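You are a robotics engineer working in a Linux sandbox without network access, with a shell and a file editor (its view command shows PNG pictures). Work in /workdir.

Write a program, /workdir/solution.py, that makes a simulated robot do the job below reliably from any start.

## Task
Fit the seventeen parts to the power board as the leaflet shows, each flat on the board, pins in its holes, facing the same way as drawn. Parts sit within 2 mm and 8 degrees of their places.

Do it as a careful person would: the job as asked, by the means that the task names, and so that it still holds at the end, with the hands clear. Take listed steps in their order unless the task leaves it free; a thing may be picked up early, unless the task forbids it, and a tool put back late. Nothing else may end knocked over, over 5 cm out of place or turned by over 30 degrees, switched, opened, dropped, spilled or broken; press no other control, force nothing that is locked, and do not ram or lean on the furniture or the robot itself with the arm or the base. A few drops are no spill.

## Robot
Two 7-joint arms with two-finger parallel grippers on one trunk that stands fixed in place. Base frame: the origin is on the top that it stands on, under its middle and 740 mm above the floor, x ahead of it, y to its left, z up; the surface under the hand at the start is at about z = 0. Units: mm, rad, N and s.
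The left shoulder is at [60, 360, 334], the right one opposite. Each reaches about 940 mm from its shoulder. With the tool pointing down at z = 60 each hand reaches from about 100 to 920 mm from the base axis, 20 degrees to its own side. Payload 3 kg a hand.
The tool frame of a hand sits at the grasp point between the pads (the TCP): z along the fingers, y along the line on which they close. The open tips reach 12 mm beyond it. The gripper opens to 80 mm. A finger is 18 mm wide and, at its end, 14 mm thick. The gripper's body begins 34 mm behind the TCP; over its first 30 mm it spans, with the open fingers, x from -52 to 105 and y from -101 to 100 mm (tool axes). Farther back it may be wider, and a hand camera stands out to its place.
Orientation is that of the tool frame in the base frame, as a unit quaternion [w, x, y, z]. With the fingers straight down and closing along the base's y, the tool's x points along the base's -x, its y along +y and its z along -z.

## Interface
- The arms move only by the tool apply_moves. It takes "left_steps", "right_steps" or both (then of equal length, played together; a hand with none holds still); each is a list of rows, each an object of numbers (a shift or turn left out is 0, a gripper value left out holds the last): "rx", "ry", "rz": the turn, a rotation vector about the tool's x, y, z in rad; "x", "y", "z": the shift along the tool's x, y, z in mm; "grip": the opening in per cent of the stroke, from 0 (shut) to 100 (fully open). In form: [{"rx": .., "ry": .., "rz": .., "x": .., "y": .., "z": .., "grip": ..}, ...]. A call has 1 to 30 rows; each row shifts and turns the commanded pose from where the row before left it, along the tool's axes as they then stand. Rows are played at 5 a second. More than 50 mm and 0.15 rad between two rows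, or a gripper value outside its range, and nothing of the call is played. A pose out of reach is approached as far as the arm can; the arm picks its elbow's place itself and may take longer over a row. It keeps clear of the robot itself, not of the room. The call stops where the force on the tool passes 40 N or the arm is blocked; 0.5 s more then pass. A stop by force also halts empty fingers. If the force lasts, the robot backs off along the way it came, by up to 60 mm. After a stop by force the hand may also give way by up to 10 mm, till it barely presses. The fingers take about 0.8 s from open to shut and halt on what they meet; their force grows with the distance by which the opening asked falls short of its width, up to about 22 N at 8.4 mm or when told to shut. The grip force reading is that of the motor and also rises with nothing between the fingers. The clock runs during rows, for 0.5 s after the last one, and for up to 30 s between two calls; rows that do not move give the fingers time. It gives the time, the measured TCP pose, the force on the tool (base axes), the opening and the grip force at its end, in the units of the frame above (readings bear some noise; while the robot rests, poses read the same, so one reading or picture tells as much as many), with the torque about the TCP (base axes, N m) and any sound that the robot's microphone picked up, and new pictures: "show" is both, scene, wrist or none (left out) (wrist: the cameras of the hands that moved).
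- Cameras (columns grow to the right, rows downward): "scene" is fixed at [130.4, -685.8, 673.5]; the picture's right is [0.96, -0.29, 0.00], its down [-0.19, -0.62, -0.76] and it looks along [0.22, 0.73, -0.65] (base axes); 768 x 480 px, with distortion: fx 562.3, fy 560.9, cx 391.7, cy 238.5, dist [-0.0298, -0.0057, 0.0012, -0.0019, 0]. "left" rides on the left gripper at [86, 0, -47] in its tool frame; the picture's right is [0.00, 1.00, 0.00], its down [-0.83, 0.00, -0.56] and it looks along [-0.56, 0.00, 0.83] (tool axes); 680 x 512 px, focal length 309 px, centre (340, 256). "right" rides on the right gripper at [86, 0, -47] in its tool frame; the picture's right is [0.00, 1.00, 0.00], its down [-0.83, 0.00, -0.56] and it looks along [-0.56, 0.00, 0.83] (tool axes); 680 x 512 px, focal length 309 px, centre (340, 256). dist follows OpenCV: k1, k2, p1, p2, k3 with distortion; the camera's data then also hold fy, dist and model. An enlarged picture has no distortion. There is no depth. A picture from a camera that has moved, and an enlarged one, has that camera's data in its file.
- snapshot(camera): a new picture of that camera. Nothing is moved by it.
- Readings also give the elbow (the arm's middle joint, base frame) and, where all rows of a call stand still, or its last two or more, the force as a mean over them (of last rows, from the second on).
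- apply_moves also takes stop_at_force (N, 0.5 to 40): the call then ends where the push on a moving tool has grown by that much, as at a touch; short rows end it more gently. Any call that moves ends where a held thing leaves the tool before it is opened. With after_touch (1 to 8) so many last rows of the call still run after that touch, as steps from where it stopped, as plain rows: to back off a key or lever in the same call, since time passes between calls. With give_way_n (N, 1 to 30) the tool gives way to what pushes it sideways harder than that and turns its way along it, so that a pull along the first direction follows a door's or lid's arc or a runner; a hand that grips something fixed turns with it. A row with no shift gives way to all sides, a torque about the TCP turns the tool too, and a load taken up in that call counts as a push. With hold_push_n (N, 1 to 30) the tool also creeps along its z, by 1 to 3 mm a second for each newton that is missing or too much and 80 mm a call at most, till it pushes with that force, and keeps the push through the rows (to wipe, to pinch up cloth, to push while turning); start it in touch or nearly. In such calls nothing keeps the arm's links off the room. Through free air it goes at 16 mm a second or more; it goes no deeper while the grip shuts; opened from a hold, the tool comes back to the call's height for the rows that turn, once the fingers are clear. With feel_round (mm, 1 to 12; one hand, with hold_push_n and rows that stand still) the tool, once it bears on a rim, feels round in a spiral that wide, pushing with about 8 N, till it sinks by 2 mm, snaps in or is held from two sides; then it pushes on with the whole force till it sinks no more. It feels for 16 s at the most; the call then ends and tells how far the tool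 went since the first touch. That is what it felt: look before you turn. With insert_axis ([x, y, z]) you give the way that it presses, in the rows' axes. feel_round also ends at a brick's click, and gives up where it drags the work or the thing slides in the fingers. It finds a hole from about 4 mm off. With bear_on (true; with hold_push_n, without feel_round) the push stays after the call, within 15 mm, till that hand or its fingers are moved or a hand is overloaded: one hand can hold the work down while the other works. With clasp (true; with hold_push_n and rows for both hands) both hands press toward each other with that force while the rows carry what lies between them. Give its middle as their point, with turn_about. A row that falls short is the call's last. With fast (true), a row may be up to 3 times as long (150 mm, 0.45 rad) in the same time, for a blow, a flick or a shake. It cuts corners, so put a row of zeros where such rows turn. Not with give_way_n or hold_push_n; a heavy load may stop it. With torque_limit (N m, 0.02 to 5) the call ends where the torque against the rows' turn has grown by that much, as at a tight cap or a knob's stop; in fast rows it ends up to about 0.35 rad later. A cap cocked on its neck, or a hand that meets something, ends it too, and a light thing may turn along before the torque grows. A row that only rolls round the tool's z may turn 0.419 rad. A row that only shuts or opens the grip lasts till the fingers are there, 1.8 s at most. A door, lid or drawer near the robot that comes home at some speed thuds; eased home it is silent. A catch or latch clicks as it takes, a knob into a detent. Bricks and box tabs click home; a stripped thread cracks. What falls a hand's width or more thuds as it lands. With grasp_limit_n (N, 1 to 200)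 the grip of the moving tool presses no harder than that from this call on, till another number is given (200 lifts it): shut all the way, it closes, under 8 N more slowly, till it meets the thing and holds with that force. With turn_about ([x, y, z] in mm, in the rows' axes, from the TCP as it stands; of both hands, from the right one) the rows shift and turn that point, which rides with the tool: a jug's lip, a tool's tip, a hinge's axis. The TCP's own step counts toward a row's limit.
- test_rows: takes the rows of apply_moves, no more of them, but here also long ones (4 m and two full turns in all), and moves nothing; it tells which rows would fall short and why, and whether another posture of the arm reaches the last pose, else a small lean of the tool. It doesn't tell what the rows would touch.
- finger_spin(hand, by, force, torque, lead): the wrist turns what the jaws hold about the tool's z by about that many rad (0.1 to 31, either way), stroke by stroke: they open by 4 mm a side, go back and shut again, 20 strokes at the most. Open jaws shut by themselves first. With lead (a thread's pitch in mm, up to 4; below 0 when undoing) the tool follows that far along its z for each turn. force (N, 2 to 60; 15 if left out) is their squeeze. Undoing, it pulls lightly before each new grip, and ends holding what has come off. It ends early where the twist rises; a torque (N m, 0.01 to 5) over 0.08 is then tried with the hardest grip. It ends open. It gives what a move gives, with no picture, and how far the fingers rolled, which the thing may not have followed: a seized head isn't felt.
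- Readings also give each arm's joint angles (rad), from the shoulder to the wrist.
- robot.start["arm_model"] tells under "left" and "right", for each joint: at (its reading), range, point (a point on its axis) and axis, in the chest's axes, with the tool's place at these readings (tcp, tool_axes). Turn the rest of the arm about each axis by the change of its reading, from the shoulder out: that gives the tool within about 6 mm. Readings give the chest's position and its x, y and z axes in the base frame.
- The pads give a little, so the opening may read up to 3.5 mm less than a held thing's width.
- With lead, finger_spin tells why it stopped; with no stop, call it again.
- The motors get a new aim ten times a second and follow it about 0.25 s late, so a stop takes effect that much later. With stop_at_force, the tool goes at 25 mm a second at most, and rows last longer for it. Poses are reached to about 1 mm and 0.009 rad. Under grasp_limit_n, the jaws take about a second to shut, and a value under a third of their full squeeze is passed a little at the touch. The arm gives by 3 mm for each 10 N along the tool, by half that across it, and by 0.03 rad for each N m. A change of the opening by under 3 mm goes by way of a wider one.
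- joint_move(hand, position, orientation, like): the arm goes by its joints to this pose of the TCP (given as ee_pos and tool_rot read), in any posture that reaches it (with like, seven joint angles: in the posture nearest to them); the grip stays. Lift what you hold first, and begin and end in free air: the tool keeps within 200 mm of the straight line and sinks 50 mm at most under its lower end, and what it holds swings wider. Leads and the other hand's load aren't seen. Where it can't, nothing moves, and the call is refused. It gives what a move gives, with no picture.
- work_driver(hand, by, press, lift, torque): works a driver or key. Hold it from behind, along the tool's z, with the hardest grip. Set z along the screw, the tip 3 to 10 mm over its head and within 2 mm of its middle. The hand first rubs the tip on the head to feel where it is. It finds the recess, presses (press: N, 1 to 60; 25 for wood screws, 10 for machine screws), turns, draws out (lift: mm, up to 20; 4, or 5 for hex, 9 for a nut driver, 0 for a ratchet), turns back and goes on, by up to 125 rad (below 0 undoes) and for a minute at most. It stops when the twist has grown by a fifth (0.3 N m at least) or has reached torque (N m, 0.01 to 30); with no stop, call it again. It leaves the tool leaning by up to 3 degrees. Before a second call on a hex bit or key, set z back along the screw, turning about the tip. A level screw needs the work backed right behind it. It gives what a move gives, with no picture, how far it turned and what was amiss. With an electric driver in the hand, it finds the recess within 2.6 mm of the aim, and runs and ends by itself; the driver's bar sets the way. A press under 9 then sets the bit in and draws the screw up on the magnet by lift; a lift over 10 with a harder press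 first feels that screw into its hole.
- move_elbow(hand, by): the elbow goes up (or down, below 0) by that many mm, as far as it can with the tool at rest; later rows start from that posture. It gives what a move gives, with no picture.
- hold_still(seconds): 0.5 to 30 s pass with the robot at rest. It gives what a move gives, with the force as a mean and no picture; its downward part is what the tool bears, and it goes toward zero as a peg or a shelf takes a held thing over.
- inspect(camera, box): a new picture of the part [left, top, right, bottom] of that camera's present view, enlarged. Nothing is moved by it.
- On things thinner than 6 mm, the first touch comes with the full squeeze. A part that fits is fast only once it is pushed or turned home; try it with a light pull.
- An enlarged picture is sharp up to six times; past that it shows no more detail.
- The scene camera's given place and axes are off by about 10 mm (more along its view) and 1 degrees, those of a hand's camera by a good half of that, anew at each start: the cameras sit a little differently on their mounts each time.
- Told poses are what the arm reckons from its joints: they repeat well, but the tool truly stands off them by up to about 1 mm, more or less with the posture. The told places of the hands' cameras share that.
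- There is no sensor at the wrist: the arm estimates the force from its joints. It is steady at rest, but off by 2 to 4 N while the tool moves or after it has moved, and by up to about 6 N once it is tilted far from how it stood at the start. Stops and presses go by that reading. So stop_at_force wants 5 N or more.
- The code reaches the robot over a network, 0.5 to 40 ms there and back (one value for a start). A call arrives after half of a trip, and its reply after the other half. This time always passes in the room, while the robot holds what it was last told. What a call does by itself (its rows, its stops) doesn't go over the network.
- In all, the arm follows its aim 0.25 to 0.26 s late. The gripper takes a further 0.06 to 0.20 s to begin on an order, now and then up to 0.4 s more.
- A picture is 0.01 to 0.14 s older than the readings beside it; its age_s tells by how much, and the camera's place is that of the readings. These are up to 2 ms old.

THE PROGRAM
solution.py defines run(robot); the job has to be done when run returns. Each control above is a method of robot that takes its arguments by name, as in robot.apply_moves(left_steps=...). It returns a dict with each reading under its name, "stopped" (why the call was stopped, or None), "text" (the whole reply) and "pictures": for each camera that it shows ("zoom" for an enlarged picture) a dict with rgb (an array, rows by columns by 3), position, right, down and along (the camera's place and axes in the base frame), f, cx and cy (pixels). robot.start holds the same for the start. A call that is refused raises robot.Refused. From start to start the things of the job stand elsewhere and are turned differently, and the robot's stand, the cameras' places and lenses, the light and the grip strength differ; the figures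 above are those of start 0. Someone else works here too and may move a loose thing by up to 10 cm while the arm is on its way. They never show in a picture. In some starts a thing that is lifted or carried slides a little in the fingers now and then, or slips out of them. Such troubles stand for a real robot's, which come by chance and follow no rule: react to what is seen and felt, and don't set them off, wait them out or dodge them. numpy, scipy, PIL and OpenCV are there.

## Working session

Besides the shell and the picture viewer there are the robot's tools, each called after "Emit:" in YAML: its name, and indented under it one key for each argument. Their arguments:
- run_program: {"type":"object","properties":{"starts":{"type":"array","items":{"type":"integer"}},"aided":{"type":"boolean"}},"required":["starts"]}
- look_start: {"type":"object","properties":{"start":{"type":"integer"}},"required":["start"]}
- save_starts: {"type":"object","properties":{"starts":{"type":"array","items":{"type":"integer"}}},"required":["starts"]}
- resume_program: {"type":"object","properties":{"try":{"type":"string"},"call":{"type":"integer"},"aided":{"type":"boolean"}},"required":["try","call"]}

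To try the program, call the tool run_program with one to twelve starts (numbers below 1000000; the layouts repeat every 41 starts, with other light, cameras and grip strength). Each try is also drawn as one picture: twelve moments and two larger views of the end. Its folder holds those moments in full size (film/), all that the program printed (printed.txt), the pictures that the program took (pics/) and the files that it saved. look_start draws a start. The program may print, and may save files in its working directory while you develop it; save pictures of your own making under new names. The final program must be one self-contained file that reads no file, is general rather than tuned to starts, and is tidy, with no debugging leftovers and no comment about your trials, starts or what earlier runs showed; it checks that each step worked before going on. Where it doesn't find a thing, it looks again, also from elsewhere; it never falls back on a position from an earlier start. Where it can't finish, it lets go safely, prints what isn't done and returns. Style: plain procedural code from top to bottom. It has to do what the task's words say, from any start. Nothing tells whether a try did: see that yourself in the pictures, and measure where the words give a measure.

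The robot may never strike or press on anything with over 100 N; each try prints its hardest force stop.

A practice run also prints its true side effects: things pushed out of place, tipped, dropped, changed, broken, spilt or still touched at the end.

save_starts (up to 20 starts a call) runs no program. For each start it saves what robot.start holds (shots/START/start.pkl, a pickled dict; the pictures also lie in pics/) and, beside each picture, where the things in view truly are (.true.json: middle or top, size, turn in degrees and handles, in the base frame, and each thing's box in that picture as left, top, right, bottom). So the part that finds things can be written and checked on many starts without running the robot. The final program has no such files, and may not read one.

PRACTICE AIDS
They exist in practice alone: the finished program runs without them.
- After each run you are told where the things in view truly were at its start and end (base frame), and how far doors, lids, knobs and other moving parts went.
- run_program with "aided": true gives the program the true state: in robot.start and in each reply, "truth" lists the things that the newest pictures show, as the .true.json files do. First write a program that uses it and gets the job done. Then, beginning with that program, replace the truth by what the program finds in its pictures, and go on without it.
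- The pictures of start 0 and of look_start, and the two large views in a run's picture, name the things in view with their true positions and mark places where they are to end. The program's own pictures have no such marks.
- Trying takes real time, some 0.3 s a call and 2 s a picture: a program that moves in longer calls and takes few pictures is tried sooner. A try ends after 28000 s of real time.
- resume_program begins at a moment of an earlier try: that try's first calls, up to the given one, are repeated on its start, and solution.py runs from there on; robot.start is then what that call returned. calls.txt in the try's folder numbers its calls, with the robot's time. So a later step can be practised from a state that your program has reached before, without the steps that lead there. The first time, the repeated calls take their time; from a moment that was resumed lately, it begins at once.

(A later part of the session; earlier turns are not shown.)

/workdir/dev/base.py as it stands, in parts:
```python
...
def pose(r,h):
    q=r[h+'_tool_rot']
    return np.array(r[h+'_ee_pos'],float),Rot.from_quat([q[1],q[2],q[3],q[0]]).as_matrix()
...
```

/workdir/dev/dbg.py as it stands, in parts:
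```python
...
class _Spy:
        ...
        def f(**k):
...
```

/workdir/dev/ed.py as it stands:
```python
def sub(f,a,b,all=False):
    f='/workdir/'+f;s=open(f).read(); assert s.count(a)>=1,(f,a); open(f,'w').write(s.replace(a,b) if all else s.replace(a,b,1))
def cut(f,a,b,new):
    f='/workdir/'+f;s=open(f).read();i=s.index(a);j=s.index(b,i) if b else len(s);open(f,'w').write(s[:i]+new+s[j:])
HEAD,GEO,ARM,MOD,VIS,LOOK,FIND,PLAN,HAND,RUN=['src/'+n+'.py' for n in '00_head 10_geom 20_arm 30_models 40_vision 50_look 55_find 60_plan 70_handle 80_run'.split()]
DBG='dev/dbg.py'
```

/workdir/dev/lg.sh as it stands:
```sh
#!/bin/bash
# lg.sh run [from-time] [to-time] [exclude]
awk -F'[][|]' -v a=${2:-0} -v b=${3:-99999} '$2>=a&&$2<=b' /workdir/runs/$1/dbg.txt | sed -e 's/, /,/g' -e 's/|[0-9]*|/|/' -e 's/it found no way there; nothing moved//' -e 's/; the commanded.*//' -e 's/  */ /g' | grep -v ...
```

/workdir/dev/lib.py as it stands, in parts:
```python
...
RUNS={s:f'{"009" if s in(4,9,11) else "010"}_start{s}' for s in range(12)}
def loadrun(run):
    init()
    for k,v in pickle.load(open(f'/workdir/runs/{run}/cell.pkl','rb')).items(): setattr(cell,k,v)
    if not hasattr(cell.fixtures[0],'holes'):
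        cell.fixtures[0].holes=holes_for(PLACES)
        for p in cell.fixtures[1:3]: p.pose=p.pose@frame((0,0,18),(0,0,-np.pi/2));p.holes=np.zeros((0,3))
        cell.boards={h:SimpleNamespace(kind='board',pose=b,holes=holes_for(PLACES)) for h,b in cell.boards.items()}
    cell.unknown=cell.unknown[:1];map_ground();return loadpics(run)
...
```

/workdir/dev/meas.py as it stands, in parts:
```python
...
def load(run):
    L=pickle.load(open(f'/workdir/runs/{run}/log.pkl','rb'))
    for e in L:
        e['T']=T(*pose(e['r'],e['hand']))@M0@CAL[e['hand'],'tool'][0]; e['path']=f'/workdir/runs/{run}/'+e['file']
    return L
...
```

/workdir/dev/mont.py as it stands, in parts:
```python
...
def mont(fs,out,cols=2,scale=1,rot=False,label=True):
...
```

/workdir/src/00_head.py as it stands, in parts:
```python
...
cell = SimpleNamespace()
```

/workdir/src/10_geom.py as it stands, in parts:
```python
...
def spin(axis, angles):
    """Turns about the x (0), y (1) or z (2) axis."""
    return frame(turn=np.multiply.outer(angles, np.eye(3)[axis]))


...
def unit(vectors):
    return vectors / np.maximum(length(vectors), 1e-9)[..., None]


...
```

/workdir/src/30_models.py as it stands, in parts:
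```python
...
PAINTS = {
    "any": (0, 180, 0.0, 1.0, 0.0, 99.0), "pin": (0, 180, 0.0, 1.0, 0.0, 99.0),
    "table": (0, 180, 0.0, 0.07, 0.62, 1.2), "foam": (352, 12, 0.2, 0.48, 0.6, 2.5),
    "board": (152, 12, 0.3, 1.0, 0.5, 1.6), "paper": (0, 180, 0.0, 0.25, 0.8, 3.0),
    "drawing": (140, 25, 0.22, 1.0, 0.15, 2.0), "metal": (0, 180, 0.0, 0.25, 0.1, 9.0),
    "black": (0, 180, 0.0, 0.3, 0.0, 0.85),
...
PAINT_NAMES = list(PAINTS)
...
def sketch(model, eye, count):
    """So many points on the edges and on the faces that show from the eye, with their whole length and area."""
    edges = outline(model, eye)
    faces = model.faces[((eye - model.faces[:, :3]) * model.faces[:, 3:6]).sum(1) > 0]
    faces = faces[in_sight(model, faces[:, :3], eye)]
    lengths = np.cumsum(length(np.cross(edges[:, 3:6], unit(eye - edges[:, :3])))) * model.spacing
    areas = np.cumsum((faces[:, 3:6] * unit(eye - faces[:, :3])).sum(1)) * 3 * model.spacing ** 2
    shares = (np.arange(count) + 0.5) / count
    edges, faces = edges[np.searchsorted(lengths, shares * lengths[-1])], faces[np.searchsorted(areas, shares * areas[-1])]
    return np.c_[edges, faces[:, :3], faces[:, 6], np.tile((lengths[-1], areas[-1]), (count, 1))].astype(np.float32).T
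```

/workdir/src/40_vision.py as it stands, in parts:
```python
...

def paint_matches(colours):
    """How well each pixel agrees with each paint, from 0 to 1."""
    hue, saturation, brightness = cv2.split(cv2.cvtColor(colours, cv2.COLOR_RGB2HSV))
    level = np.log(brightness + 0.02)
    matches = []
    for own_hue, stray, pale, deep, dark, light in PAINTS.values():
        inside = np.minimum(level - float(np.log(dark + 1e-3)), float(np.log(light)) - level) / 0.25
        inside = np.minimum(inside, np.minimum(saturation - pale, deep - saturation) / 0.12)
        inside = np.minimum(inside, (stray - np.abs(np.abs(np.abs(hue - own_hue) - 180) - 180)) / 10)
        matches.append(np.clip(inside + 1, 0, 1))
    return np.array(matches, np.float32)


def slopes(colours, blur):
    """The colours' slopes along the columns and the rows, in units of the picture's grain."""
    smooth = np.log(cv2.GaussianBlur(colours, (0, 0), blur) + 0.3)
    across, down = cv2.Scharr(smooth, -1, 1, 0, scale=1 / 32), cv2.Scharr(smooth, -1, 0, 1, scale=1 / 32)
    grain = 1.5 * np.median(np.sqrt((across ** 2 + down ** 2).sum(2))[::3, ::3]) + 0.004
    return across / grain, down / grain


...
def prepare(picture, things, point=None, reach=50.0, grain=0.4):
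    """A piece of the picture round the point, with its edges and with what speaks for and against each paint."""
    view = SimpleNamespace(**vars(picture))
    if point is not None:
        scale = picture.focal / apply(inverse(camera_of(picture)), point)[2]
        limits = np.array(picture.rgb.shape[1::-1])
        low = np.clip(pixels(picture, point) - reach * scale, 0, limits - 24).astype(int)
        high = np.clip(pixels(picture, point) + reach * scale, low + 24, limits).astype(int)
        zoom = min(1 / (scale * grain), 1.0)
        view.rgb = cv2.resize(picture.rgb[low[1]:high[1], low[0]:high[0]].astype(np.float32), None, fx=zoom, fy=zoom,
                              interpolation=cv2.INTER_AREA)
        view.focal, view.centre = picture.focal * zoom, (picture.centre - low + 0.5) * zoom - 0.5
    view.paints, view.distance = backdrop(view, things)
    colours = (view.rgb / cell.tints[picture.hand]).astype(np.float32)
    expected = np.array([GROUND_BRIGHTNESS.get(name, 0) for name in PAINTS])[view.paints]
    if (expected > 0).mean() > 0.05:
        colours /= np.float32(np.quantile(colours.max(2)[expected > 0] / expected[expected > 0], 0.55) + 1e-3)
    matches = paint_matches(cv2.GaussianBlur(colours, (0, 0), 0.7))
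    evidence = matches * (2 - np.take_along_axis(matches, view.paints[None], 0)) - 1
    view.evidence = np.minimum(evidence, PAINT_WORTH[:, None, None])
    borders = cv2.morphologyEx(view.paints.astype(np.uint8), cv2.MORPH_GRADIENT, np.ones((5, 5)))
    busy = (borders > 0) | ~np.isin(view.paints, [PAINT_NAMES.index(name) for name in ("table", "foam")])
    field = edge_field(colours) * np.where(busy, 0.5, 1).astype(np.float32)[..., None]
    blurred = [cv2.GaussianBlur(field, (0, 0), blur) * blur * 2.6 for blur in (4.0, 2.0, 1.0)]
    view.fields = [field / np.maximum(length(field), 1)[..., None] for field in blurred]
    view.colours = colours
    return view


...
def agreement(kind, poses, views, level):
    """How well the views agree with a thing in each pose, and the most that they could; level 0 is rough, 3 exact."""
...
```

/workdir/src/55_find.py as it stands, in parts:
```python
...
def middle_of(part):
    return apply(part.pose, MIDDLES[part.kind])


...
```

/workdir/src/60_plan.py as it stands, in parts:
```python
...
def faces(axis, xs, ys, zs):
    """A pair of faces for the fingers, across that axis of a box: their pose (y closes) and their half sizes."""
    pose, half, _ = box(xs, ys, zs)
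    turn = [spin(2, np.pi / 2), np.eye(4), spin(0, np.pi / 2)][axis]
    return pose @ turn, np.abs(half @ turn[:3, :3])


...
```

```bash
cd /workdir; for s in 1 2 5 7; do echo == $s; dev/lg.sh 012_start$s 0 9999 'zzzz' 190 | head -90; done | cut -c1-175
```

```text
== 1
[85|31] survey 17 missing [] weak [('relay[186,227,8]t91y-151',0.27)]
[85|31] -- move 73 buzzer[149,-212,10]t1y-161
[125|33] examine True r buzzer[149,-212,11]t2y-158 q0.70 l42 moved [1.0,1.0]
[134|34] pick_up True #80 lay1 c11.8 w17/17 t44,-1>45 q[0.84] w15.8
[134|35] measure_hold [0.69,0.72] [0.0,-0.1,-0.1,17.0,0.3,-16.9]
[134|35] plan_end lay1 c10.0 w16/16 t43,-0>45
[142|35] set_down True buzzer[324,-131,28]t0y-159
[142|35] -- move 95 buzzer[324,-131,28]t0y-159
[151|38] examine True r buzzer[321,-129,27]t28y52 q0.73 l15 moved [4.0,28.0]
[159|39] pick_up True #102 BOARD c3.6 w17/17 t6,-0>-23 l0 q[0.79] w15.6
[159|40] measure_hold [0.31,0.29] [-0.1,0.0,-0.2,2.3,0.3,5.5]
[159|40] plan_end BOARD c2.2 w16/16 t5,3>-23 l0
[163|41] fit_holes 32 [ 0.2 -0.1 -0.2]
[163|42] measure_hold [0.18,0.17] [0.1,-0.1,-0.0,1.2,0.1,2.8]
[167|42] touch_down [-0.1 -0.1 1.4] F[-0.1,-1.0,-0.4] stop
[169|42] press 14 [ 0.3 -0.2 -0.8] F[-3.3,-4.5,13.2] z23.4
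[171|43] is_seated True [0.58,0.57]
[171|43] fill ==== True ('buzzer',58,0)
[171|43] -- move 121 white [386,35,7]t176y48
[176|45] examine True r white [387,35,7]t179y47 q0.70 l48 moved [1.0,5.0]
[188|46] pick_up True #125 lay2 c19.8 w22/22 t34,0>-34 q[0.67] w21.3
[188|47] measure_hold [0.41,0.43] [0.0,-0.1,-0.1,0.0,-0.1,-0.0]
[188|47] plan_end lay2 c15.3 w22/22 t34,0>-34
[198|47] set_down True white [325,292,23]t90y30
[198|47] -- move 144 white [325,292,23]t90y30
[208|49] examine True l white [326,291,23]t89y29 q0.66 l32 moved [2.0,2.0]
[223|50] pick_up True #150 BOARD c11.7 w22/22 t44,-1>-30 l15 q[0.7] w21.3
[223|51] measure_hold [0.59,0.6] [0.1,0.2,0.0,-0.0,0.2,0.0]
[223|51] plan_end BOARD c5.3 w22/22 t44,-1>-33 l12
[224|51] REFUSED 163 joint_move left [1.3,-0.75,-2.1,2.88,-2.41,-0.14,-2.66] [1.2,-0.79,-1.76,2.94,-2.18,0.28,-2.48] [372.0,303.0,125.0]
[224|51] insert FAILED
[224|52] measure_hold [0.58,0.58] [0.2,0.1,-0.3,-0.0,0.4,0.0]
[224|52] plan_end BOARD c12.0 w22/22 t44,-1>-34 l12
[224|52] REFUSED 165 joint_move left [1.3,-0.75,-2.1,2.88,-2.41,-0.14,-2.66] [1.22,-0.64,-1.96,2.91,-2.35,-0.23,-2.63] [322.0,297.0,150.0]
[224|52] insert FAILED
[224|53] measure_hold [0.56,0.58] [0.2,-0.0,-0.1,-0.0,0.2,-0.0]
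[224|53] plan_end PAD c12.6 w22/22 t44,-1>-31 l15
[224|53] low_way NONE
[232|54] fit_holes 8 [ 0. -1.1 0. ]
[232|55] measure_hold [0.18,0.1] [0.1,-0.3,-0.0,0.1,-0.1,-0.1]
[237|55] touch_down [ 1.3 -0. 1.1] F[2.7,1.6,3.9] 
[240|56] is_seated True [0.51,0.5]
[240|56] -- move 176 white [212,-152,24]t0y90
[250|57] pick_up True #176 BOARD c2.2 w10/10 t11,0>11 l-0 q[0.63] w9.2
[250|58] measure_hold [0.24,0.29] [0.3,-0.1,0.1,-0.0,-0.3,0.0]
[250|58] plan_end BOARD c1.1 w10/10 t12,0>12 l-0
[252|59] fit_holes 16 [-0.1 -0.1 -0.2]
[252|60] measure_hold [0.15,0.21] [0.2,-0.1,-0.0,-0.0,-0.7,0.0]
[257|60] touch_down [-0.2 -0.2 1.5] F[-0.6,0.2,0.5] stop
[258|60] press 14 [ 0.1 -0.3 -0.1] F[-1.4,3.5,12.6] z24.0
[261|61] is_seated True [0.31,0.31]
[261|61] fill ==== True ('white socket',95,-29)
[261|61] -- move 196 red so[155,-68,5]t92y74
[270|63] examine True l red so[156,-68,5]t91y74 q0.67 l35 moved [0.0,1.0]
[279|64] pick_up True #201 lay2 c16.3 w14/14 t14,2>15 q[0.66] w13.6
[279|65] measure_hold [0.54,0.58] [0.1,0.0,-0.1,0.0,-0.2,-0.0]
[279|65] plan_end lay2 c14.2 w14/14 t14,2>15
[286|65] set_down True red so[245,-152,23]t90y30
[286|65] -- move 215 red so[245,-152,23]t90y30
[290|67] examine True l red so[244,-152,23]t91y29 q0.63 l21 moved [0.0,1.0]
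[300|68] pick_up True #219 lay2 c16.0 w14/14 t-23,-1>-22 q[0.72] w13.6
[300|69] measure_hold [0.04,0.51] [-1.2,0.3,2.3,-0.1,19.0,0.0]
[300|69] plan_end BOARD c4.9 w14/14 t-42,-1>34 l-15
[305|70] fit_holes 16 [-0.1 -0.1 -0.2]
[305|71] measure_hold [0.19,0.25] [0.0,0.1,0.1,-0.0,-0.0,0.0]
[309|71] touch_down [-0.8 -0.8 0.9] F[0.3,0.1,0.6] 
[312|71] STOPPED 240 apply_moves stopped in row 3 (left hand): the force on the tool passed its limit at 40 N (the readings are from after the stop)
[313|71] press 14 [ 0.2 0.4 -3.2] F[0.5,0.3,0.3] the force on the tool passed its limit at 40 N (the readings z20.7
[316|72] is_seated False [-0.22,-0.22]
[323|76] look_again [207. -25. 30.] 17 new ['red so[158,-25,5]t91y-89']
[323|76] examine False l red so[207,-25,30]t0y90 q0.62 l32 moved [0.0,0.0]
[323|76] -- move 251 red so[158,-25,5]t91y-89
[337|78] examine True r red so[158,-27,5]t90y-91 q0.65 l30 moved [2.0,1.0]
[347|79] pick_up True #258 lay2 c15.5 w14/14 t-0,-2>0 q[0.7] w13.8
[347|80] measure_hold [0.17,0.08] [-0.1,-0.1,-0.2,-0.0,-0.1,0.0]
[347|80] plan_end lay2 c14.2 w14/14 t-0,-2>0
[353|80] touch_down [ 0.2 -0. 0.3] F[0.9,-0.3,1.1] stop
[355|80] set_down True red so[324,-132,23]t90y-120
[355|80] -- move 274 red so[324,-132,23]t90y-120
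[360|82] examine True r red so[324,-133,23]t91y-120 q0.64 l34 moved [1.0,2.0]
[371|83] pick_up True #278 BOARD c7.6 w14/14 t58,2>-25 l9 q[0.75] w13.4
[371|84] measure_hold [0.63,0.65] [0.2,0.2,0.1,-0.0,-0.1,0.0]
[371|84] plan_end BOARD c3.9 w14/14 t57,2>-22 l12
[380|85] fit_holes 12 [ 0.7 -0.3 -0.4]
[380|86] measure_hold [0.01,0.01] [0.1,-0.1,-0.0,-0.0,-0.0,0.0]
[385|86] touch_down [1.1 0.1 1.6] F[-1.1,-1.3,0.7] stop
[389|86] press 14 [ 0.4 0.5 -0.2] F[-2.6,-5.3,12.6] z23.6
[392|86] SHORT 305 right [4.77,0.0] [217.9 -25.5 78.4] [0.97,0.16,0.08,2.66,0.59,0.6,-2.62] []
[392|87] is_seated True [0.55,0.56]
[392|87] fill ==== True ('red socket',95,-58)
== 2
[84|31] survey 17 missing [] weak []
[84|31] -- move 73 buzzer[436,-128,11]t0y-106
[108|33] examine True l buzzer[436,-129,11]t1y-103 q0.77 l36 moved [1.0,0.0]
[117|34] pick_up True #77 BOARD c4.2 w17/17 t-22,-0>-23 l0 q[0.81] w15.8
[117|35] measure_hold [0.21,0.53] [-1.6,-0.0,-0.9,29.1,-0.9,72.4]
[117|35] plan_end BOARD c2.4 w16/16 t-21,0>-21 l0
[125|36] fit_holes 26 [-0.1 0.1 0.8]
[125|37] measure_hold [0.45,0.42] [0.1,0.1,-0.0,-0.0,0.4,0.0]
[130|37] touch_down [ 0.2 -0.5 1. ] F[-0.7,0.8,0.3] stop
[131|37] press 14 [0. 0. 0.] F[-2.1,-1.5,12.6] z24.2
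[134|37] SHORT 99 left [4.91,0.0] [313.4 60.8 78.3] [-0.76,0.87,1.18,2.65,-1.03,0.52,-1.0] []
[134|38] is_seated True [0.51,0.51]
[134|38] fill ==== True ('buzzer',58,0)
[134|38] -- move 100 white [364,-246,5]t88y163
[146|40] examine True l white [365,-246,5]t93y165 q0.57 l31 moved [0.0,6.0]
[155|41] pick_up True #107 BOARD c10.3 w22/22 t33,0>-45 l15 q[0.69] w21.2
[155|42] measure_hold [0.6,0.6] [-0.1,0.1,-0.7,-0.0,-0.7,0.0]
[155|42] plan_end BOARD c7.0 w22/22 t34,0>-44 l15
[163|43] fit_holes 6 [0. 0.2 0.9]
[163|44] measure_hold [0.02,0.07] [0.3,-0.1,-0.1,-0.0,-0.3,0.0]
[168|44] touch_down [-0.4 0.1 0.8] F[-5.3,1.4,4.6] 
[172|44] press 14 [ 0.1 -0.3 -0.1] F[-2.2,3.1,12.6] z24.5
[175|44] SHORT 132 left [4.32,0.01] [274.9 24.5 78.3] [0.95,0.21,0.22,2.66,-1.68,0.74,-3.56] []
[175|45] is_seated True [0.39,0.38]
[175|45] fill ==== True ('white socket',95,-29)
[175|45] -- move 133 red so[373,-109,29]t2y90
[188|49] examine True l red so[372,-109,25]t1y86 q0.66 l6 moved [4.0,5.0]
[196|50] STOPPED 150 apply_moves stopped in row 2 (left hand): the held thing left the tool
[202|52] look_again [ 372. -110. 6.] 17 new ['red so[367,-102,24]t1y91']
[202|52] pick_up False #142 BOARD c1.4 w10/10 t0,1>-0 l0 q[0.73] w0.0
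[202|52] -- move 155 red so[367,-102,24]t1y91
[213|56] examine True l red so[366,-102,25]t0y90 q0.63 l1 moved [1.0,2.0]
[221|57] STOPPED 171 apply_moves stopped in row 2 (left hand): the held thing left the tool
[226|59] look_again [ 367. -103. 6.] 17 new ['red so[365,-100,29]t1y-88']
[226|59] pick_up False #163 BOARD c1.2 w10/10 t0,0>-0 l0 q[0.73] w0.0
[226|59] -- move 176 red so[365,-100,29]t1y-88
[238|63] examine True l red so[364,-100,25]t1y91 q0.68 l4 moved [4.0,2.0]
[246|64] pick_up True #184 BOARD c1.2 w10/10 t0,1>-0 l0 q[0.74] w9.0
[246|65] measure_hold [-0.09,0.34] [1.3,0.2,3.5,-0.0,6.5,0.0]
[246|65] plan_end BOARD c1.0 w10/10 t-6,1>-6 l0
[248|65] STOPPED 195 joint_move stopped (left hand): the held thing left the tool
[248|65] insert FAILED
[253|67] look_again [363. -99. 6.] 17 new ['red so[353,-80,35]t6y-85']
[253|67] -- move 200 red so[353,-80,35]t6y-85
[257|69] examine True l red so[354,-80,36]t6y-85 q0.59 l25 moved [1.0,0.0]
[266|70] pick_up True #204 BOARD c1.4 w10/10 t6,1>-0 l0 q[0.75] w9.0
[266|71] measure_hold [-0.03,0.33] [1.4,0.3,6.7,-0.0,10.0,0.0]
[266|71] plan_end BOARD c1.2 w10/10 t-4,1>-10 l0
[266|71] STOPPED 214 joint_move stopped (left hand): the held thing left the tool
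[267|71] insert FAILED
[323|93] survey 17 missing [] weak [('red so[348,-66,29]t9y93',0.09)]
[323|93] look_again [354. -81. 6.] 17 new ['film c[412,105,6]t92y42','film c[193,21,6]t89y-20','transf[372,522,20]t0y64','can ca[289,-241,11]t92y4','can ca[213,-192,11]t89y134
[323|93] -- move 264 red so[348,-66,29]t9y93
[396|117] survey 16 missing ['red socket'] weak []
[396|117] look_again [348. -66. 29.] 16 new ['film c[412,105,6]t91y-174','film c[193,21,6]t91y89','transf[371,521,20]t1y64','can ca[289,-241,11]t90y-9','can ca[212,-192,11]t90
[396|117] examine False l red so[348,-66,29]t9y93 q-0.02 l3 moved [0.0,0.0]
== 5
[91|31] survey 17 missing [] weak []
[91|31] -- move 75 buzzer[444,-266,10]t1y24
[116|33] examine True r buzzer[445,-266,10]t2y-21 q0.78 l21 moved [1.0,2.0]
[132|34] pick_up True #79 BOARD c4.3 w17/17 t-24,-1>-23 l0 q[0.68] w15.7
[132|35] measure_hold [0.16,0.23] [-0.3,-0.3,0.1,-23.5,0.6,-55.2]
[132|35] plan_end BOARD c2.3 w16/16 t-25,1>-23 l0
[138|36] fit_holes 35 [-0.9 0.4 -0. ]
[138|37] measure_hold [0.41,0.43] [-0.3,0.1,-0.1,-8.5,1.0,-19.2]
[142|37] touch_down [0.5 0.3 1.5] F[1.6,1.1,4.9] 
[144|37] press 14 [ 0.1 -0.1 -0.1] F[0.2,-0.2,13.2] z23.1
[146|37] SHORT 105 right [4.46,0.0] [314.7 -36.2 76.8] [-0.47,0.62,0.94,2.69,-1.01,0.07,-0.52] []
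[146|38] is_seated True [0.51,0.47]
[146|38] fill ==== True ('buzzer',58,0)
[146|38] -- move 106 white [349,-374,7]t178y89
[157|40] examine True r white [348,-374,6]t178y89 q0.66 l51 moved [1.0,2.0]
[166|41] pick_up True #113 lay2 c16.4 w22/22 t43,-0>-34 q[0.8] w21.5
[166|42] measure_hold [0.38,0.42] [0.3,0.2,0.3,-0.0,1.1,0.0]
[166|42] plan_end lay2 c14.5 w22/22 t42,-0>-34
[180|42] set_down True white [373,-203,23]t90y179
[180|42] -- move 132 white [373,-203,23]t90y179
[186|44] examine True r white [374,-204,23]t86y179 q0.73 l40 moved [1.0,4.0]
[194|45] pick_up True #136 BOARD c7.0 w22/22 t49,-0>-26 l12 q[0.8] w21.5
[194|46] measure_hold [0.63,0.61] [0.3,-0.1,0.3,-0.0,0.0,0.0]
[194|46] plan_end BOARD c3.6 w22/22 t49,-0>-28 l9
[201|47] fit_holes 20 [-1.2 -0.1 0.3]
[201|48] measure_hold [0.14,0.21] [-0.0,-0.2,-0.2,0.0,0.0,0.0]
[205|48] touch_down [ 0.8 -0.5 2.5] F[0.3,0.2,-0.5] stop
[209|48] press 14 [ 0.2 0.1 -0.1] F[-2.5,-1.1,13.4] z23.0
[212|48] SHORT 159 right [4.5,0.01] [294.7 -74.4 78.6] [0.14,0.26,0.6,2.57,0.27,0.74,-2.63] []
[212|49] is_seated True [0.37,0.39]
[212|49] fill ==== True ('white socket',95,-29)
[212|49] -- move 160 red so[199,-87,6]t180y179
[225|51] examine True l red so[199,-86,7]t179y-2 q0.64 l24 moved [0.0,1.0]
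[238|52] pick_up True #167 lay2 c17.3 w14/14 t-33,1>48 q[0.61] w13.6
[238|53] measure_hold [0.27,0.24] [-0.0,0.2,-0.2,0.0,-0.0,-0.0]
[238|53] plan_end lay2 c14.5 w14/14 t-33,1>48
[255|53] set_down True red so[294,-183,23]t90y-90
[255|53] -- move 190 red so[294,-183,23]t90y-90
[262|55] examine True l red so[295,-183,23]t91y-89 q0.58 l24 moved [1.0,2.0]
[263|55] pick_up False #195 BOARD c9.2 w14/14 t46,-2>-30 l15 q[] w28.7
[263|55] -- move 196 red so[295,-183,23]t91y-89
[266|57] examine True l red so[295,-183,23]t90y-90 q0.64 l30 moved [0.0,2.0]
[278|58] pick_up True #200 BOARD c11.5 w14/17 t45,-0>-30 l15 q[0.63] w13.3
[278|59] measure_hold [0.11,0.46] [1.8,0.2,-0.0,0.0,-13.1,-0.0]
[278|59] plan_end BOARD c2.4 w14/14 t58,-0>-29 l3
[285|60] fit_holes 8 [-0.1 -0.4 0.5]
[285|61] measure_hold [0.43,0.42] [-0.0,-0.1,-0.0,0.0,-0.3,-0.0]
[288|61] touch_down [-0.9 0.1 3.6] F[-1.3,-0.8,-0.3] stop
[288|61] STOPPED 220 apply_moves stopped in row 4 (left hand): it sank and bears again,or is held from two sides
[295|61] press 10 [-0.1 0.5 -0.7] F[-1.4,-1.3,-0.8] it sank and bears again,or is held from two sides; the comm z25.6
[299|61] press 14 [ 0.1 -0.2 -0.1] F[-2.5,3.2,15.5] z23.6
[302|61] SHORT 226 left [4.4,0.0] [263.7 -74.9 80.1] [0.12,0.61,0.86,2.27,-0.06,0.74,-2.14] []
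[302|62] is_seated True [0.64,0.65]
[302|62] fill ==== True ('red socket',95,-58)
[302|62] -- move 227 termin[313,180,7]t93y-179
[316|64] examine True r termin[313,180,6]t89y-178 q0.71 l37 moved [1.0,4.0]
[329|65] pick_up True #235 BOARD c11.6 w23/23 t-26,1>52 l-12 q[0.45] w22.0
[329|66] measure_hold [-0.06,-0.04] [-0.3,-0.0,0.0,0.1,-0.1,-0.0]
[329|66] plan_end BOARD c6.7 w22/22 t-26,1>52 l-12
[341|67] fit_holes 13 [-0.3 0.4 -0.2]
[341|68] measure_hold [0.32,0.45] [-2.9,0.3,5.8,0.1,17.3,-0.1]
[345|68] touch_down [ 0.8 -0. -0.2] F[0.2,1.8,-0.9] 
[349|68] press 14 [ 4.9 0.5 -11.1] F[4.6,-4.6,10.9] z11.9
[352|68] SHORT 264 right [7.38,0.0] [280.8 111.8 77.6] [1.16,0.53,-0.16,2.05,0.68,1.04,0.51] []
[352|69] is_seated False [-0.22,-0.15]
[356|71] examine True r termin[254,112,30]t92y-90 q0.53 l28 moved [9.0,92.0]
[356|71] -- move 269 termin[254,112,30]t92y-90
[359|73] examine True r termin[254,112,30]t92y-90 q0.48 l24 moved [0.0,0.0]
[361|73] pick_up False #273 BOARD c6.0 w23/23 t59,1>-31 l3 q[] w37.1
[361|73] -- move 274 termin[254,112,30]t92y-90
[364|75] examine True r termin[254,112,30]t91y-90 q0.54 l30 moved [0.0,1.0]
[366|75] pick_up False #278 BOARD c8.5 w23/23 t61,0>-27 l3 q[] w37.1
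[366|75] -- move 279 termin[254,112,30]t91y-90
[369|77] examine True r termin[254,112,30]t92y-90 q0.53 l28 moved [0.0,0.0]
[371|77] pick_up False #283 BOARD c9.2 w23/28 t56,-0>-31 l3 q[] w42.0
[371|77] -- move 284 termin[445,185,6]t89y-85
[378|79] examine True r termin[445,185,7]t91y-85 q0.69 l51 moved [1.0,2.0]
[387|80] pick_up True #289 lay2 c15.5 w23/23 t14,-0>15 q[0.71] w22.3
[387|81] measure_hold [0.64,0.66] [-0.2,0.1,1.3,-0.0,0.2,0.0]
[387|81] plan_end lay2 c14.2 w23/23 t14,-0>15
[394|81] set_down True termin[355,322,24]t90y-90
[394|81] -- move 304 termin[355,322,24]t90y-90
[398|83] examine True r termin[354,322,24]t90y-89 q0.48 l56 moved [0.0,1.0]
[409|84] pick_up True #308 BOARD c10.4 w23/23 t-19,0>62 l-9 q[0.64] w22.3
[409|85] measure_hold [0.13,0.17] [-0.3,0.1,0.3,0.1,0.5,-0.0]
[409|85] plan_end BOARD c6.0 w23/23 t-19,0>62 l-9
[409|85] low_way NONE
[416|86] fit_holes 28 [ 0.6 -0.3 0.2]
[416|87] measure_hold [0.32,0.45] [-4.3,0.3,5.7,0.1,13.9,-0.0]
[418|87] touch_down [-0.1 0.2 1.4] F[-0.3,-0.4,2.5] stop
== 7
[89|31] survey 17 missing [] weak [('relay[348,431,14]t4y1',0.26),('termin[173,84,7]t89y162',0.2)]
[89|31] -- move 76 buzzer[366,-383,11]t3y-136
[119|33] examine True r buzzer[366,-383,10]t0y-142 q0.82 l33 moved [1.0,3.0]
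[131|34] pick_up True #80 BOARD c4.3 w17/17 t-22,-0>-23 l0 q[0.65] w15.7
[131|35] measure_hold [0.25,0.27] [0.6,-0.1,0.6,-26.2,-0.1,-63.8]
[131|35] plan_end BOARD c2.3 w16/16 t-22,-0>-22 l0
[137|36] fit_holes 37 [ 0.4 -0.3 -0.3]
[137|37] measure_hold [0.14,0.14] [0.1,-0.0,0.0,-25.1,0.3,-61.0]
[142|37] touch_down [-0.2 -0.9 2.4] F[-1.3,0.1,0.2] stop
[143|37] press 14 [ 0. 0.2 -0.1] F[-2.8,-0.1,14.9] z24.8
[147|37] SHORT 101 right [4.9,0.0] [316. -36.6 79.1] [-0.04,0.48,1.02,2.78,0.77,-0.41,-1.11] []
[147|38] is_seated True [0.5,0.5]
[147|38] fill ==== True ('buzzer',58,0)
[147|38] -- move 102 white [228,-164,26]t2y-139
[159|40] examine True l white [228,-165,25]t0y-140 q0.56 l40 moved [1.0,2.0]
[168|41] pick_up True #109 BOARD c2.2 w10/10 t11,0>11 l-0 q[0.63] w9.0
[168|42] measure_hold [0.3,0.32] [-0.0,0.2,-0.1,0.0,0.2,-0.0]
[168|42] plan_end BOARD c1.3 w10/10 t11,0>11 l-0
[174|43] fit_holes 21 [0.1 0.5 0.3]
[174|44] measure_hold [0.1,0.1] [0.0,0.0,-0.1,0.0,-0.2,-0.0]
[178|44] touch_down [ 0.3 -0.5 1.3] F[-1.5,1.4,4.5] 
[179|44] press 14 [ 0.1 0. -0.1] F[-2.8,4.6,12.5] z24.7
[182|44] SHORT 129 left [4.53,0.0] [286.6 -75.2 78.8] [1.05,0.38,0.05,2.29,-0.18,0.66,-0.32] []
[182|45] is_seated False [0.06,0.04]
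[243|69] survey 16 missing ['terminal block'] weak []
[243|69] look_again [287. -75. 31.] 16 new ['film c[408,-210,6]t90y-113','film c[402,-160,7]t96y145','transf[399,418,20]t1y-143','can ca[286,-363,11]t90y94','can ca[162,-188,1
[243|69] examine False l white [287,-75,31]t0y90 q0.06 l3 moved [0.0,0.0]
[243|69] -- move 185 white [553,-185,8]t170y-3
[262|70] find_way NONE right [-0.0,0.52,0.01,2.16,0.66,0.9,0.52] [-0.04,0.47,0.23,2.27,1.52,0.35,0.79] [ 545.6 -289.5 48.1] [ 582.2 -256.5 54.6]
[262|70] find_way NONE right [-0.0,0.52,0.01,2.16,0.66,0.9,0.52] [0.02,0.38,0.17,2.39,0.74,0.24,1.56] [ 545.6 -289.5 48.1] [ 568.1 -275.1 72. ]
[273|72] find_way NONE right [0.24,0.19,0.32,2.53,-1.81,0.36,-0.87] [-0.04,0.47,0.23,2.27,1.52,0.35,0.8] [444.9 -95.8 113.3] [ 582.3 -256.4 54.6]
[275|73] examine True r white [563,-186,6]t100y-4 q0.30 l17 moved [10.0,83.0]
[275|73] move_part NO PLAN
[275|73] -- move 198 white [563,-186,6]t100y-4
[287|75] find_way NONE right [0.04,0.4,0.14,2.36,0.74,0.26,1.56] [-0.29,0.13,0.74,2.61,1.82,0.25,0.76] [ 577.7 -276.5 70.5] [ 456.7 -183.1 120.2]
[287|75] find_way NONE right [0.04,0.4,0.14,2.36,0.74,0.26,1.56] [0.31,0.2,0.24,2.51,-1.84,0.34,-0.86] [ 577.7 -276.5 70.5] [453.9 -97.1 111.2]
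[287|75] find_way NONE right [0.04,0.4,0.14,2.36,0.74,0.26,1.56] [-0.42,0.15,0.44,2.59,0.97,0.66,0.73] [ 577.7 -276.5 70.5] [ 473.9 -294.6 111.2]
[287|75] find_way NONE right [0.04,0.4,0.14,2.36,0.74,0.26,1.56] [-0.22,0.04,0.66,2.73,-1.56,0.5,-0.72] [ 577.7 -276.5 70.5] [ 424.9 -206.9 112.4]
[287|75] find_way NONE right [0.04,0.4,0.14,2.36,0.74,0.26,1.56] [-0.11,0.17,0.18,2.41,0.36,0.73,0.84] [ 577.7 -276.5 70.5] [ 522.4 -293.8 138.4]
[287|75] find_way NONE right [0.04,0.4,0.14,2.36,0.74,0.26,1.56] [-0.31,0.28,0.33,2.34,0.54,0.92,0.66] [ 577.7 -276.5 70.5] [ 507.3 -276.2 120.2]
[298|79] look_again [ 563. -186. 6.] 16 new ['white [488,-180,7]t118y176']
[298|79] examine False r white [563,-186,6]t100y-4 q0.00 l1 moved [0.0,0.0]
[298|79] -- move 213 white [488,-180,7]t118y176
[316|83] look_again [ 488. -180. 7.] 16 new ['white [603,-187,8]t114y179']
[316|83] examine False r white [488,-180,7]t118y176 q0.14 l1 moved [0.0,0.0]
[316|83] -- move 222 white [603,-187,8]t114y179
[334|87] examine True r white [603,-188,6]t103y-4 q0.36 l19 moved [2.0,13.0]
[334|87] move_part NO PLAN
[334|87] -- move 233 white [603,-188,6]t103y-4
[348|91] examine True r white [602,-188,6]t104y-3 q0.34 l27 moved [1.0,1.0]
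[348|91] move_part NO PLAN
[348|91] -- move 243 white [602,-188,6]t104y-3
```

```bash
cd /workdir; cat dev/t3.py dev/t5.py dev/t6.py dev/t7.py dev/mont.py; ls runs; df -h /workdir | tail -1; python3 -c "
import pickle
L=pickle.load(open('runs/012_start5/log.pkl','rb'))
print(len(L)); print(L[60]['truth'][:3])"
```

```text
exec(open('/workdir/dev/lib.py').read())
from multiprocessing import Pool
NV=int(sys.argv[1]);KINDS=sys.argv[2:]
def one(s):
    P=loadrun(RUNS[s]);out=[];rng=np.random.default_rng(s)
    tags=[]
    for p in P:
        if isinstance(p.tag,dict) and p.tag not in tags: tags.append(p.tag)
    K=pickle.load(open(f'/tmp/known{s}.pkl','rb')) if os.path.exists(f'/tmp/known{s}.pkl') else []
    for t in tags:
        k=NAME[t['name']];c=np.array(t['centre'])+rng.normal(size=3)*[2,2,1]
        if KINDS and not any(k.startswith(x) for x in KINDS): continue
        ps=[p for p in P if p.tag==t][:NV]
        if not ps or (s,t['centre'][0]) in((2,434),(10,417)): continue
        t0=time.time();V=[prepare(p,cell.fixtures+[o for o in K if length(apply(o.pose,MIDDLES[o.kind])-c)>14],c,40) for p in ps];f=fit_part(k,V,c,6);dt=time.time()-t0
        d,ti,y=errs(f,t);bad=length(d)>3 or abs(ti)>6 or abs(y)>7
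        out.append(dict(s=s,t=t,f=f,d=d,ti=ti,y=y,bad=bad,dt=dt,files=[p.file for p in ps],ims=[label(overlay(p,[f],c,size=230,reach=SIZES[k].max()*.6+9,bright=1.3),f'{s} {p.file[1:4]} q{f.quality:.2f} l{f.lead:.0f}') for p in ps]))
    return out
R=sum(Pool(2).map(one,range(12),1),[])
pickle.dump(R,open('/tmp/t3.pkl','wb'))
for k in PINS:
    r=[x for x in R if x['f'].kind==k];g=[x for x in r if not x['bad']]
    if g: print(f"{k:15s} {len(g)}/{len(r)} dt {np.mean([x['dt'] for x in r]):.2f} d",np.mean([x['d'] for x in g],0),np.std([x['d'] for x in g],0),'tilt/yaw',np.sqrt(np.mean([[x['ti']**2,x['y']**2] for x in g],0)),'q',np.quantile([x['f'].quality for x in g],[0,.5]),'lead',np.quantile([x['f'].lead for x in g],[0,.2,.5]).round())
B=[x for x in R if x['bad']]
for x in B[:18]: print(x['s'],desc(x['f']),'| err',x['d'].round(1),round(x['ti']),round(x['y']))
if B: mont([i for x in B[:15] for i in x['ims'][:2]],'/tmp/m.png',6)
exec(open('/workdir/dev/lib.py').read())
from multiprocessing import Pool
def one(s):
    P=loadrun(RUNS[s]);T=[p for p in P if p.tag=='tile'];tr=[];cell.refuted=[]
    for p in P:
        if isinstance(p.tag,dict) and p.tag not in tr: tr.append(p.tag)
    t0=time.time();[fit_pad_holes(p,T) for p in cell.fixtures[1:3]];map_ground();spot_parts(T,0.06);msg=[]
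    for t in tr:
        fs=[f for f in cell.parts if f.kind==NAME[t['name']] and length(middle_of(f)-t['centre'])<15]
        if not fs: msg.append(('MISS',t['name'],t['centre']));continue
        d,ti,y=errs(fs[0],t)
        if length(d)>3 or abs(ti)>8 or abs(y)>8: msg.append((t['name'],d.round().tolist(),round(ti),round(y),round(float(fs[0].quality),2),round(fs[0].lead)))
    w=min(cell.parts,key=lambda f:f.quality)
    print(s,len(cell.parts),round(time.time()-t0),w.kind,round(w.quality,2),msg,flush=True)
    pickle.dump((cell.fixtures,cell.parts),open(f'/tmp/parts{s}.pkl','wb'))
Pool(2).map(one,range(12),1)
exec(open('/workdir/dev/lib.py').read())
_s=open('/workdir/dev/dbg.py').read();exec(_s[_s.index('def pdesc'):].split('\n#--')[0])
from multiprocessing import Pool
def one(s):
    loadrun(RUNS[s]);cell.fixtures,cell.parts=pickle.load(open(f'/tmp/parts{s}.pkl','rb'));map_ground();fake();out=[]
    for f in cell.parts: f.setbacks=[];f.place=None
    for pl in PLACES:
        f=[f for f in cell.parts if f.kind==pl[0] and not f.place][0];t0=time.time();r=[]
        for h in hands_for(middle_of(f)):
            p=plan_move(h,f,pl);r.append(h[0]+' '+pdesc(p))
            ideal=p is not None and ((p.target.plate.kind=='pad') if p.target else moves_left(p.rest.up[2]))<moves_left(f.pose[2,2])
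            if ideal: break
        out.append((s,ideal,p,f"{s} {f.kind[:8]:8s} {middle_of(f).round()} t{np.degrees(np.arccos(f.pose[2,2])):.0f} {r} {time.time()-t0:.1f}s",time.time()-t0))
        f.pose=seat_of('left',pl);f.place=pl
    return out
S=[int(a) for a in sys.argv[2:]] or range(12)
R=sum(Pool(2).map(one,S,1),[])
for r in R:
    if sys.argv[1]=='all' or not r[1]: print(r[3])
print(len(R),sum(r[1] for r in R),np.mean([r[4] for r in R]))
exec(open('/workdir/dev/lib.py').read())
D=[[[] for _ in k] for k in KIT_HOLES]
for s in range(12):
    P=loadrun(RUNS[s]);T=[p for p in P if p.tag=='tile'];m=[]
    for pad in cell.fixtures[1:3]:
        p0=pad.pose.copy();t0=time.time();fit_pad_holes(pad,T);t1=time.time()-t0
        k=[i for i in (0,1) if pad.holes is KIT_HOLES[i]]
        pic=min(T,key=lambda p:length(pixels(p,pad.pose[:3,3])-(340,256)))
        h,sp=find_holes(pic,pad,3)
        m.append((k,len(h),(pad.pose-p0)[:3,3].round(1).tolist(),round(float(np.degrees(apart(p0,pad.pose)[1])),1)))
        loc=apply(inverse(pad.pose),on_level(pic,sp,pad.pose[2,3]))
        for a,b in zip(h,loc): D[k[0]][length(pad.holes-a).argmin()].append((b-a)[:2])
    print(s,m,round(t1,2))
for k in (0,1):
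    i=0
    for kind,x,y in KITS[k]:
        n=len(PINS[kind]);d=np.array([np.median(D[k][i+j],0) for j in range(n)]);i+=n
        print(kind,(d.mean(0)+(x,y)).round(2),(d-d.mean(0)).round(1).tolist())
import sys,cv2,numpy as np
def mont(fs,out,cols=2,scale=1,rot=False,label=True):
    ims=[]
    for f in fs:
        im=cv2.imread(f) if isinstance(f,str) else f.copy()
        if rot: im=im[::-1,::-1].copy()
        if scale!=1: im=cv2.resize(im,None,fx=scale,fy=scale,interpolation=cv2.INTER_AREA if scale<1 else cv2.INTER_CUBIC)
        if label and isinstance(f,str): cv2.putText(im,f.split('/')[-1][:-4],(4,14),0,0.5,(0,255,255),1)
        ims.append(im)
    h=max(i.shape[0] for i in ims);w=max(i.shape[1] for i in ims)
    rows=(len(ims)+cols-1)//cols
    M=np.zeros((rows*h,cols*w,3),np.uint8)
    for k,i in enumerate(ims): M[k//cols*h:k//cols*h+i.shape[0],k%cols*w:k%cols*w+i.shape[1]]=i
    cv2.imwrite(out,M)
if __name__=='__main__':
    mont(sys.argv[4:],'/tmp/m.png',int(sys.argv[1]),float(sys.argv[2]),int(sys.argv[3]))
002_start1
003_start0
004_start0
005_start0
006_start0
006_start11
006_start4
007_start0
008_start0
008_start1
008_start10
008_start11
008_start2
008_start3
008_start4
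008_start5
008_start6
008_start7
008_start8
008_start9
009_start11
009_start4
009_start9
010_start0
010_start1
010_start10
010_start2
010_start3
010_start5
010_start6
010_start7
010_start8
011_start1
011_start2
011_start5
012_start1
012_start2
012_start5
012_start7
013_start2
013_start43
013_start46
013_start48
013_start5
013_start7
/dev/vda        252G  3.3G   78G   5% /
87
[{'name': 'heat sink', 'centre': [221.0, 304.0, 15.0], 'size': [35.0, 14.0, 42.0], 'yaw': -175.0, 'tilt': 90, 'foot_top_z': [0.0, 31.0]}, {'name': 'heat sink', 'centre': [397.0, 428.0, 7.0], 'size': [35.0, 14.0, 42.0], 'yaw': 110.0, 'tilt': 90, 'foot_top_z': [0.0, 14.0]}, {'name': 'transformer', 'centre': [269.0, 405.0, 18.0], 'size': [35.0, 26.0, 36.0], 'yaw': -167.0, 'tilt': 0, 'foot_top_z': [0.0, 36.0]}]
```

```bash
cd /workdir; cat runs/012_start*/printed.txt; cp -r src /tmp/src_bak1; python3 - <<'E'
exec(open('/workdir/dev/ed.py').read())
cut(VIS,'def paint_matches','def slopes','''def paint_misses(colours):
    """How far each pixel's colour is from each paint; from 1 on, it is not that paint in plain light."""
    hue, saturation, brightness = cv2.split(cv2.cvtColor(colours, cv2.COLOR_RGB2HSV))
    level = np.log(brightness + 0.02)
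    misses = []
    for own_hue, stray, pale, deep, dark, light in PAINTS.values():
        miss = np.maximum(float(np.log(dark + 1e-3)) - level, level - float(np.log(light))) / 0.25
        miss = np.maximum(miss, np.maximum(pale - saturation, saturation - deep) / 0.12)
        misses.append(np.maximum(miss, (np.abs(np.abs(np.abs(hue - own_hue) - 180) - 180) - stray) / 10))
    return np.maximum(np.array(misses, np.float32), 0)


''')
sub(VIS,'''    matches = paint_matches(cv2.GaussianBlur(colours, (0, 0), 0.7))
    evidence = matches * (2 - np.take_along_axis(matches, view.paints[None], 0)) - 1
''','''    misses = paint_misses(cv2.GaussianBlur(colours, (0, 0), 0.7))
    matches = np.maximum(1 - misses, 0)
    bare = np.take_along_axis(matches, view.paints[None], 0)
    evidence = matches * (1 - bare) - (1 - matches) * np.clip(misses / 3, bare, 1)
''')
sub(MOD,"    areas = np.cumsum((faces[:, 3:6] * unit(eye - faces[:, :3])).sum(1)) * 3 * model.spacing ** 2\n",
"    # A face that is seen at a glancing angle mirrors what is behind it, so its paint counts for little.\n"
"    areas = np.cumsum(np.maximum((faces[:, 3:6] * unit(eye - faces[:, :3])).sum(1) - 0.25, 0)) * 4.5 * model.spacing ** 2\n")
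E
grep -n paint_matches src/* dev/*.py; time python3 dev/t3.py 2
```

```text
limit
432 58 95
limit
430 77 124
limit
431 47 87
limit
432 73 115
buzzer          12/12 dt 0.25 d [ 0.08 -0.1   0.2 ] [0.56 0.44 0.19] tilt/yaw [1.47 0.  ] q [0.52 0.74] lead [12. 24. 28.]
white socket    12/12 dt 0.27 d [-0.17 -0.14 -0.16] [0.41 0.38 0.21] tilt/yaw [0.72 0.51] q [0.51 0.63] lead [19. 32. 35.]
terminal block  35/36 dt 0.31 d [-0.07  0.23 -0.53] [0.59 0.68 0.25] tilt/yaw [0.75 0.49] q [0.37 0.71] lead [23. 35. 47.]
relay           36/36 dt 0.28 d [ 0.05  0.05 -0.24] [0.61 0.56 0.19] tilt/yaw [1.5  0.43] q [0.17 0.46] lead [ 7. 26. 54.]
choke           11/11 dt 0.87 d [ 0.21  0.04 -0.28] [0.34 0.61 0.2 ] tilt/yaw [0.94 0.7 ] q [0.28 0.49] lead [123. 140. 150.]
film capacitor  24/24 dt 0.25 d [-0.11 -0.14 -0.13] [0.57 0.55 0.26] tilt/yaw [0.81 0.18] q [0.64 0.79] lead [ 7. 16. 22.]
transformer     12/12 dt 0.76 d [ 0.01 -0.14 -0.44] [0.49 0.47 0.28] tilt/yaw [0.58 0.43] q [0.35 0.52] lead [18. 28. 39.]
can capacitor   23/24 dt 0.42 d [-0.07 -0.13 -0.02] [0.7  0.65 0.19] tilt/yaw [0.79 0.3 ] q [0.57 0.78] lead [ 5. 18. 28.]
heat sink       23/23 dt 0.84 d [-0.18 -0.09 -0.19] [0.51 0.43 0.38] tilt/yaw [0.38 0.4 ] q [0.33 0.53] lead [ 7. 14. 19.]
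0 can capa [ 352.7 -246.1   31.3] yaw -97.6 tilt 0.6 s 143 q 0.54 lead 23 | err [-0.3  0.9 -0.7] 0 57
8 terminal [316.9 188.4   9.1] yaw 177.9 tilt 48.4 s 90 q 0.38 lead 20 | err [0.9 0.4 0.1] 7 -2
real	0m47.353s
user	1m31.092s
sys	0m1.057s
```

View /tmp/m.png

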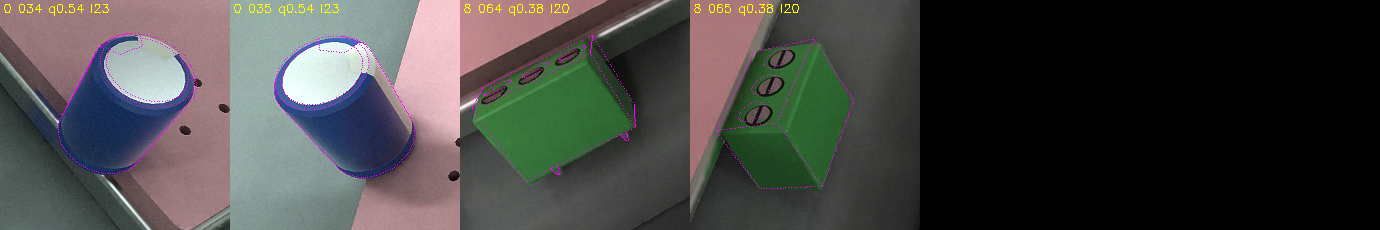

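```bash
cd /workdir; cat > /tmp/a.py <<'E'
exec(open('/workdir/dev/lib.py').read())
R=pickle.load(open('/tmp/t3.pkl','rb'))
x=[x for x in R if x['bad']][0];P=loadrun(RUNS[0]);f=x['f']
V=[prepare(p,cell.fixtures,middle_of(f),40) for p in P if p.file in x['files']]
a=np.arange(-180,180,15)
print(dict(zip(a.tolist(),agreement(f.kind,f.pose@spin(2,np.radians(a)),V,3)[0].round().tolist())))
ims=[]
for v in V:
    ims+=[np.uint8(np.clip(v.colours[::-1,::-1,::-1]*80,0,255))]+[cv2.cvtColor(np.uint8(v.evidence[PAINT_NAMES.index(n)][::-1,::-1]*127+127),cv2.COLOR_GRAY2BGR) for n in('white','blue')]
mont(ims,'/tmp/m.png',6)
E
python3 /tmp/a.py
```

```text
{-180: 89.0, -165: 91.0, -150: 80.0, -135: 82.0, -120: 87.0, -105: 96.0, -90: 114.0, -75: 120.0, -60: 130.0, -45: 121.0, -30: 124.0, -15: 123.0, 0: 118.0, 15: 115.0, 30: 109.0, 45: 108.0, 60: 100.0, 75: 96.0, 90: 83.0, 105: 77.0, 120: 79.0, 135: 84.0, 150: 93.0, 165: 91.0}
```

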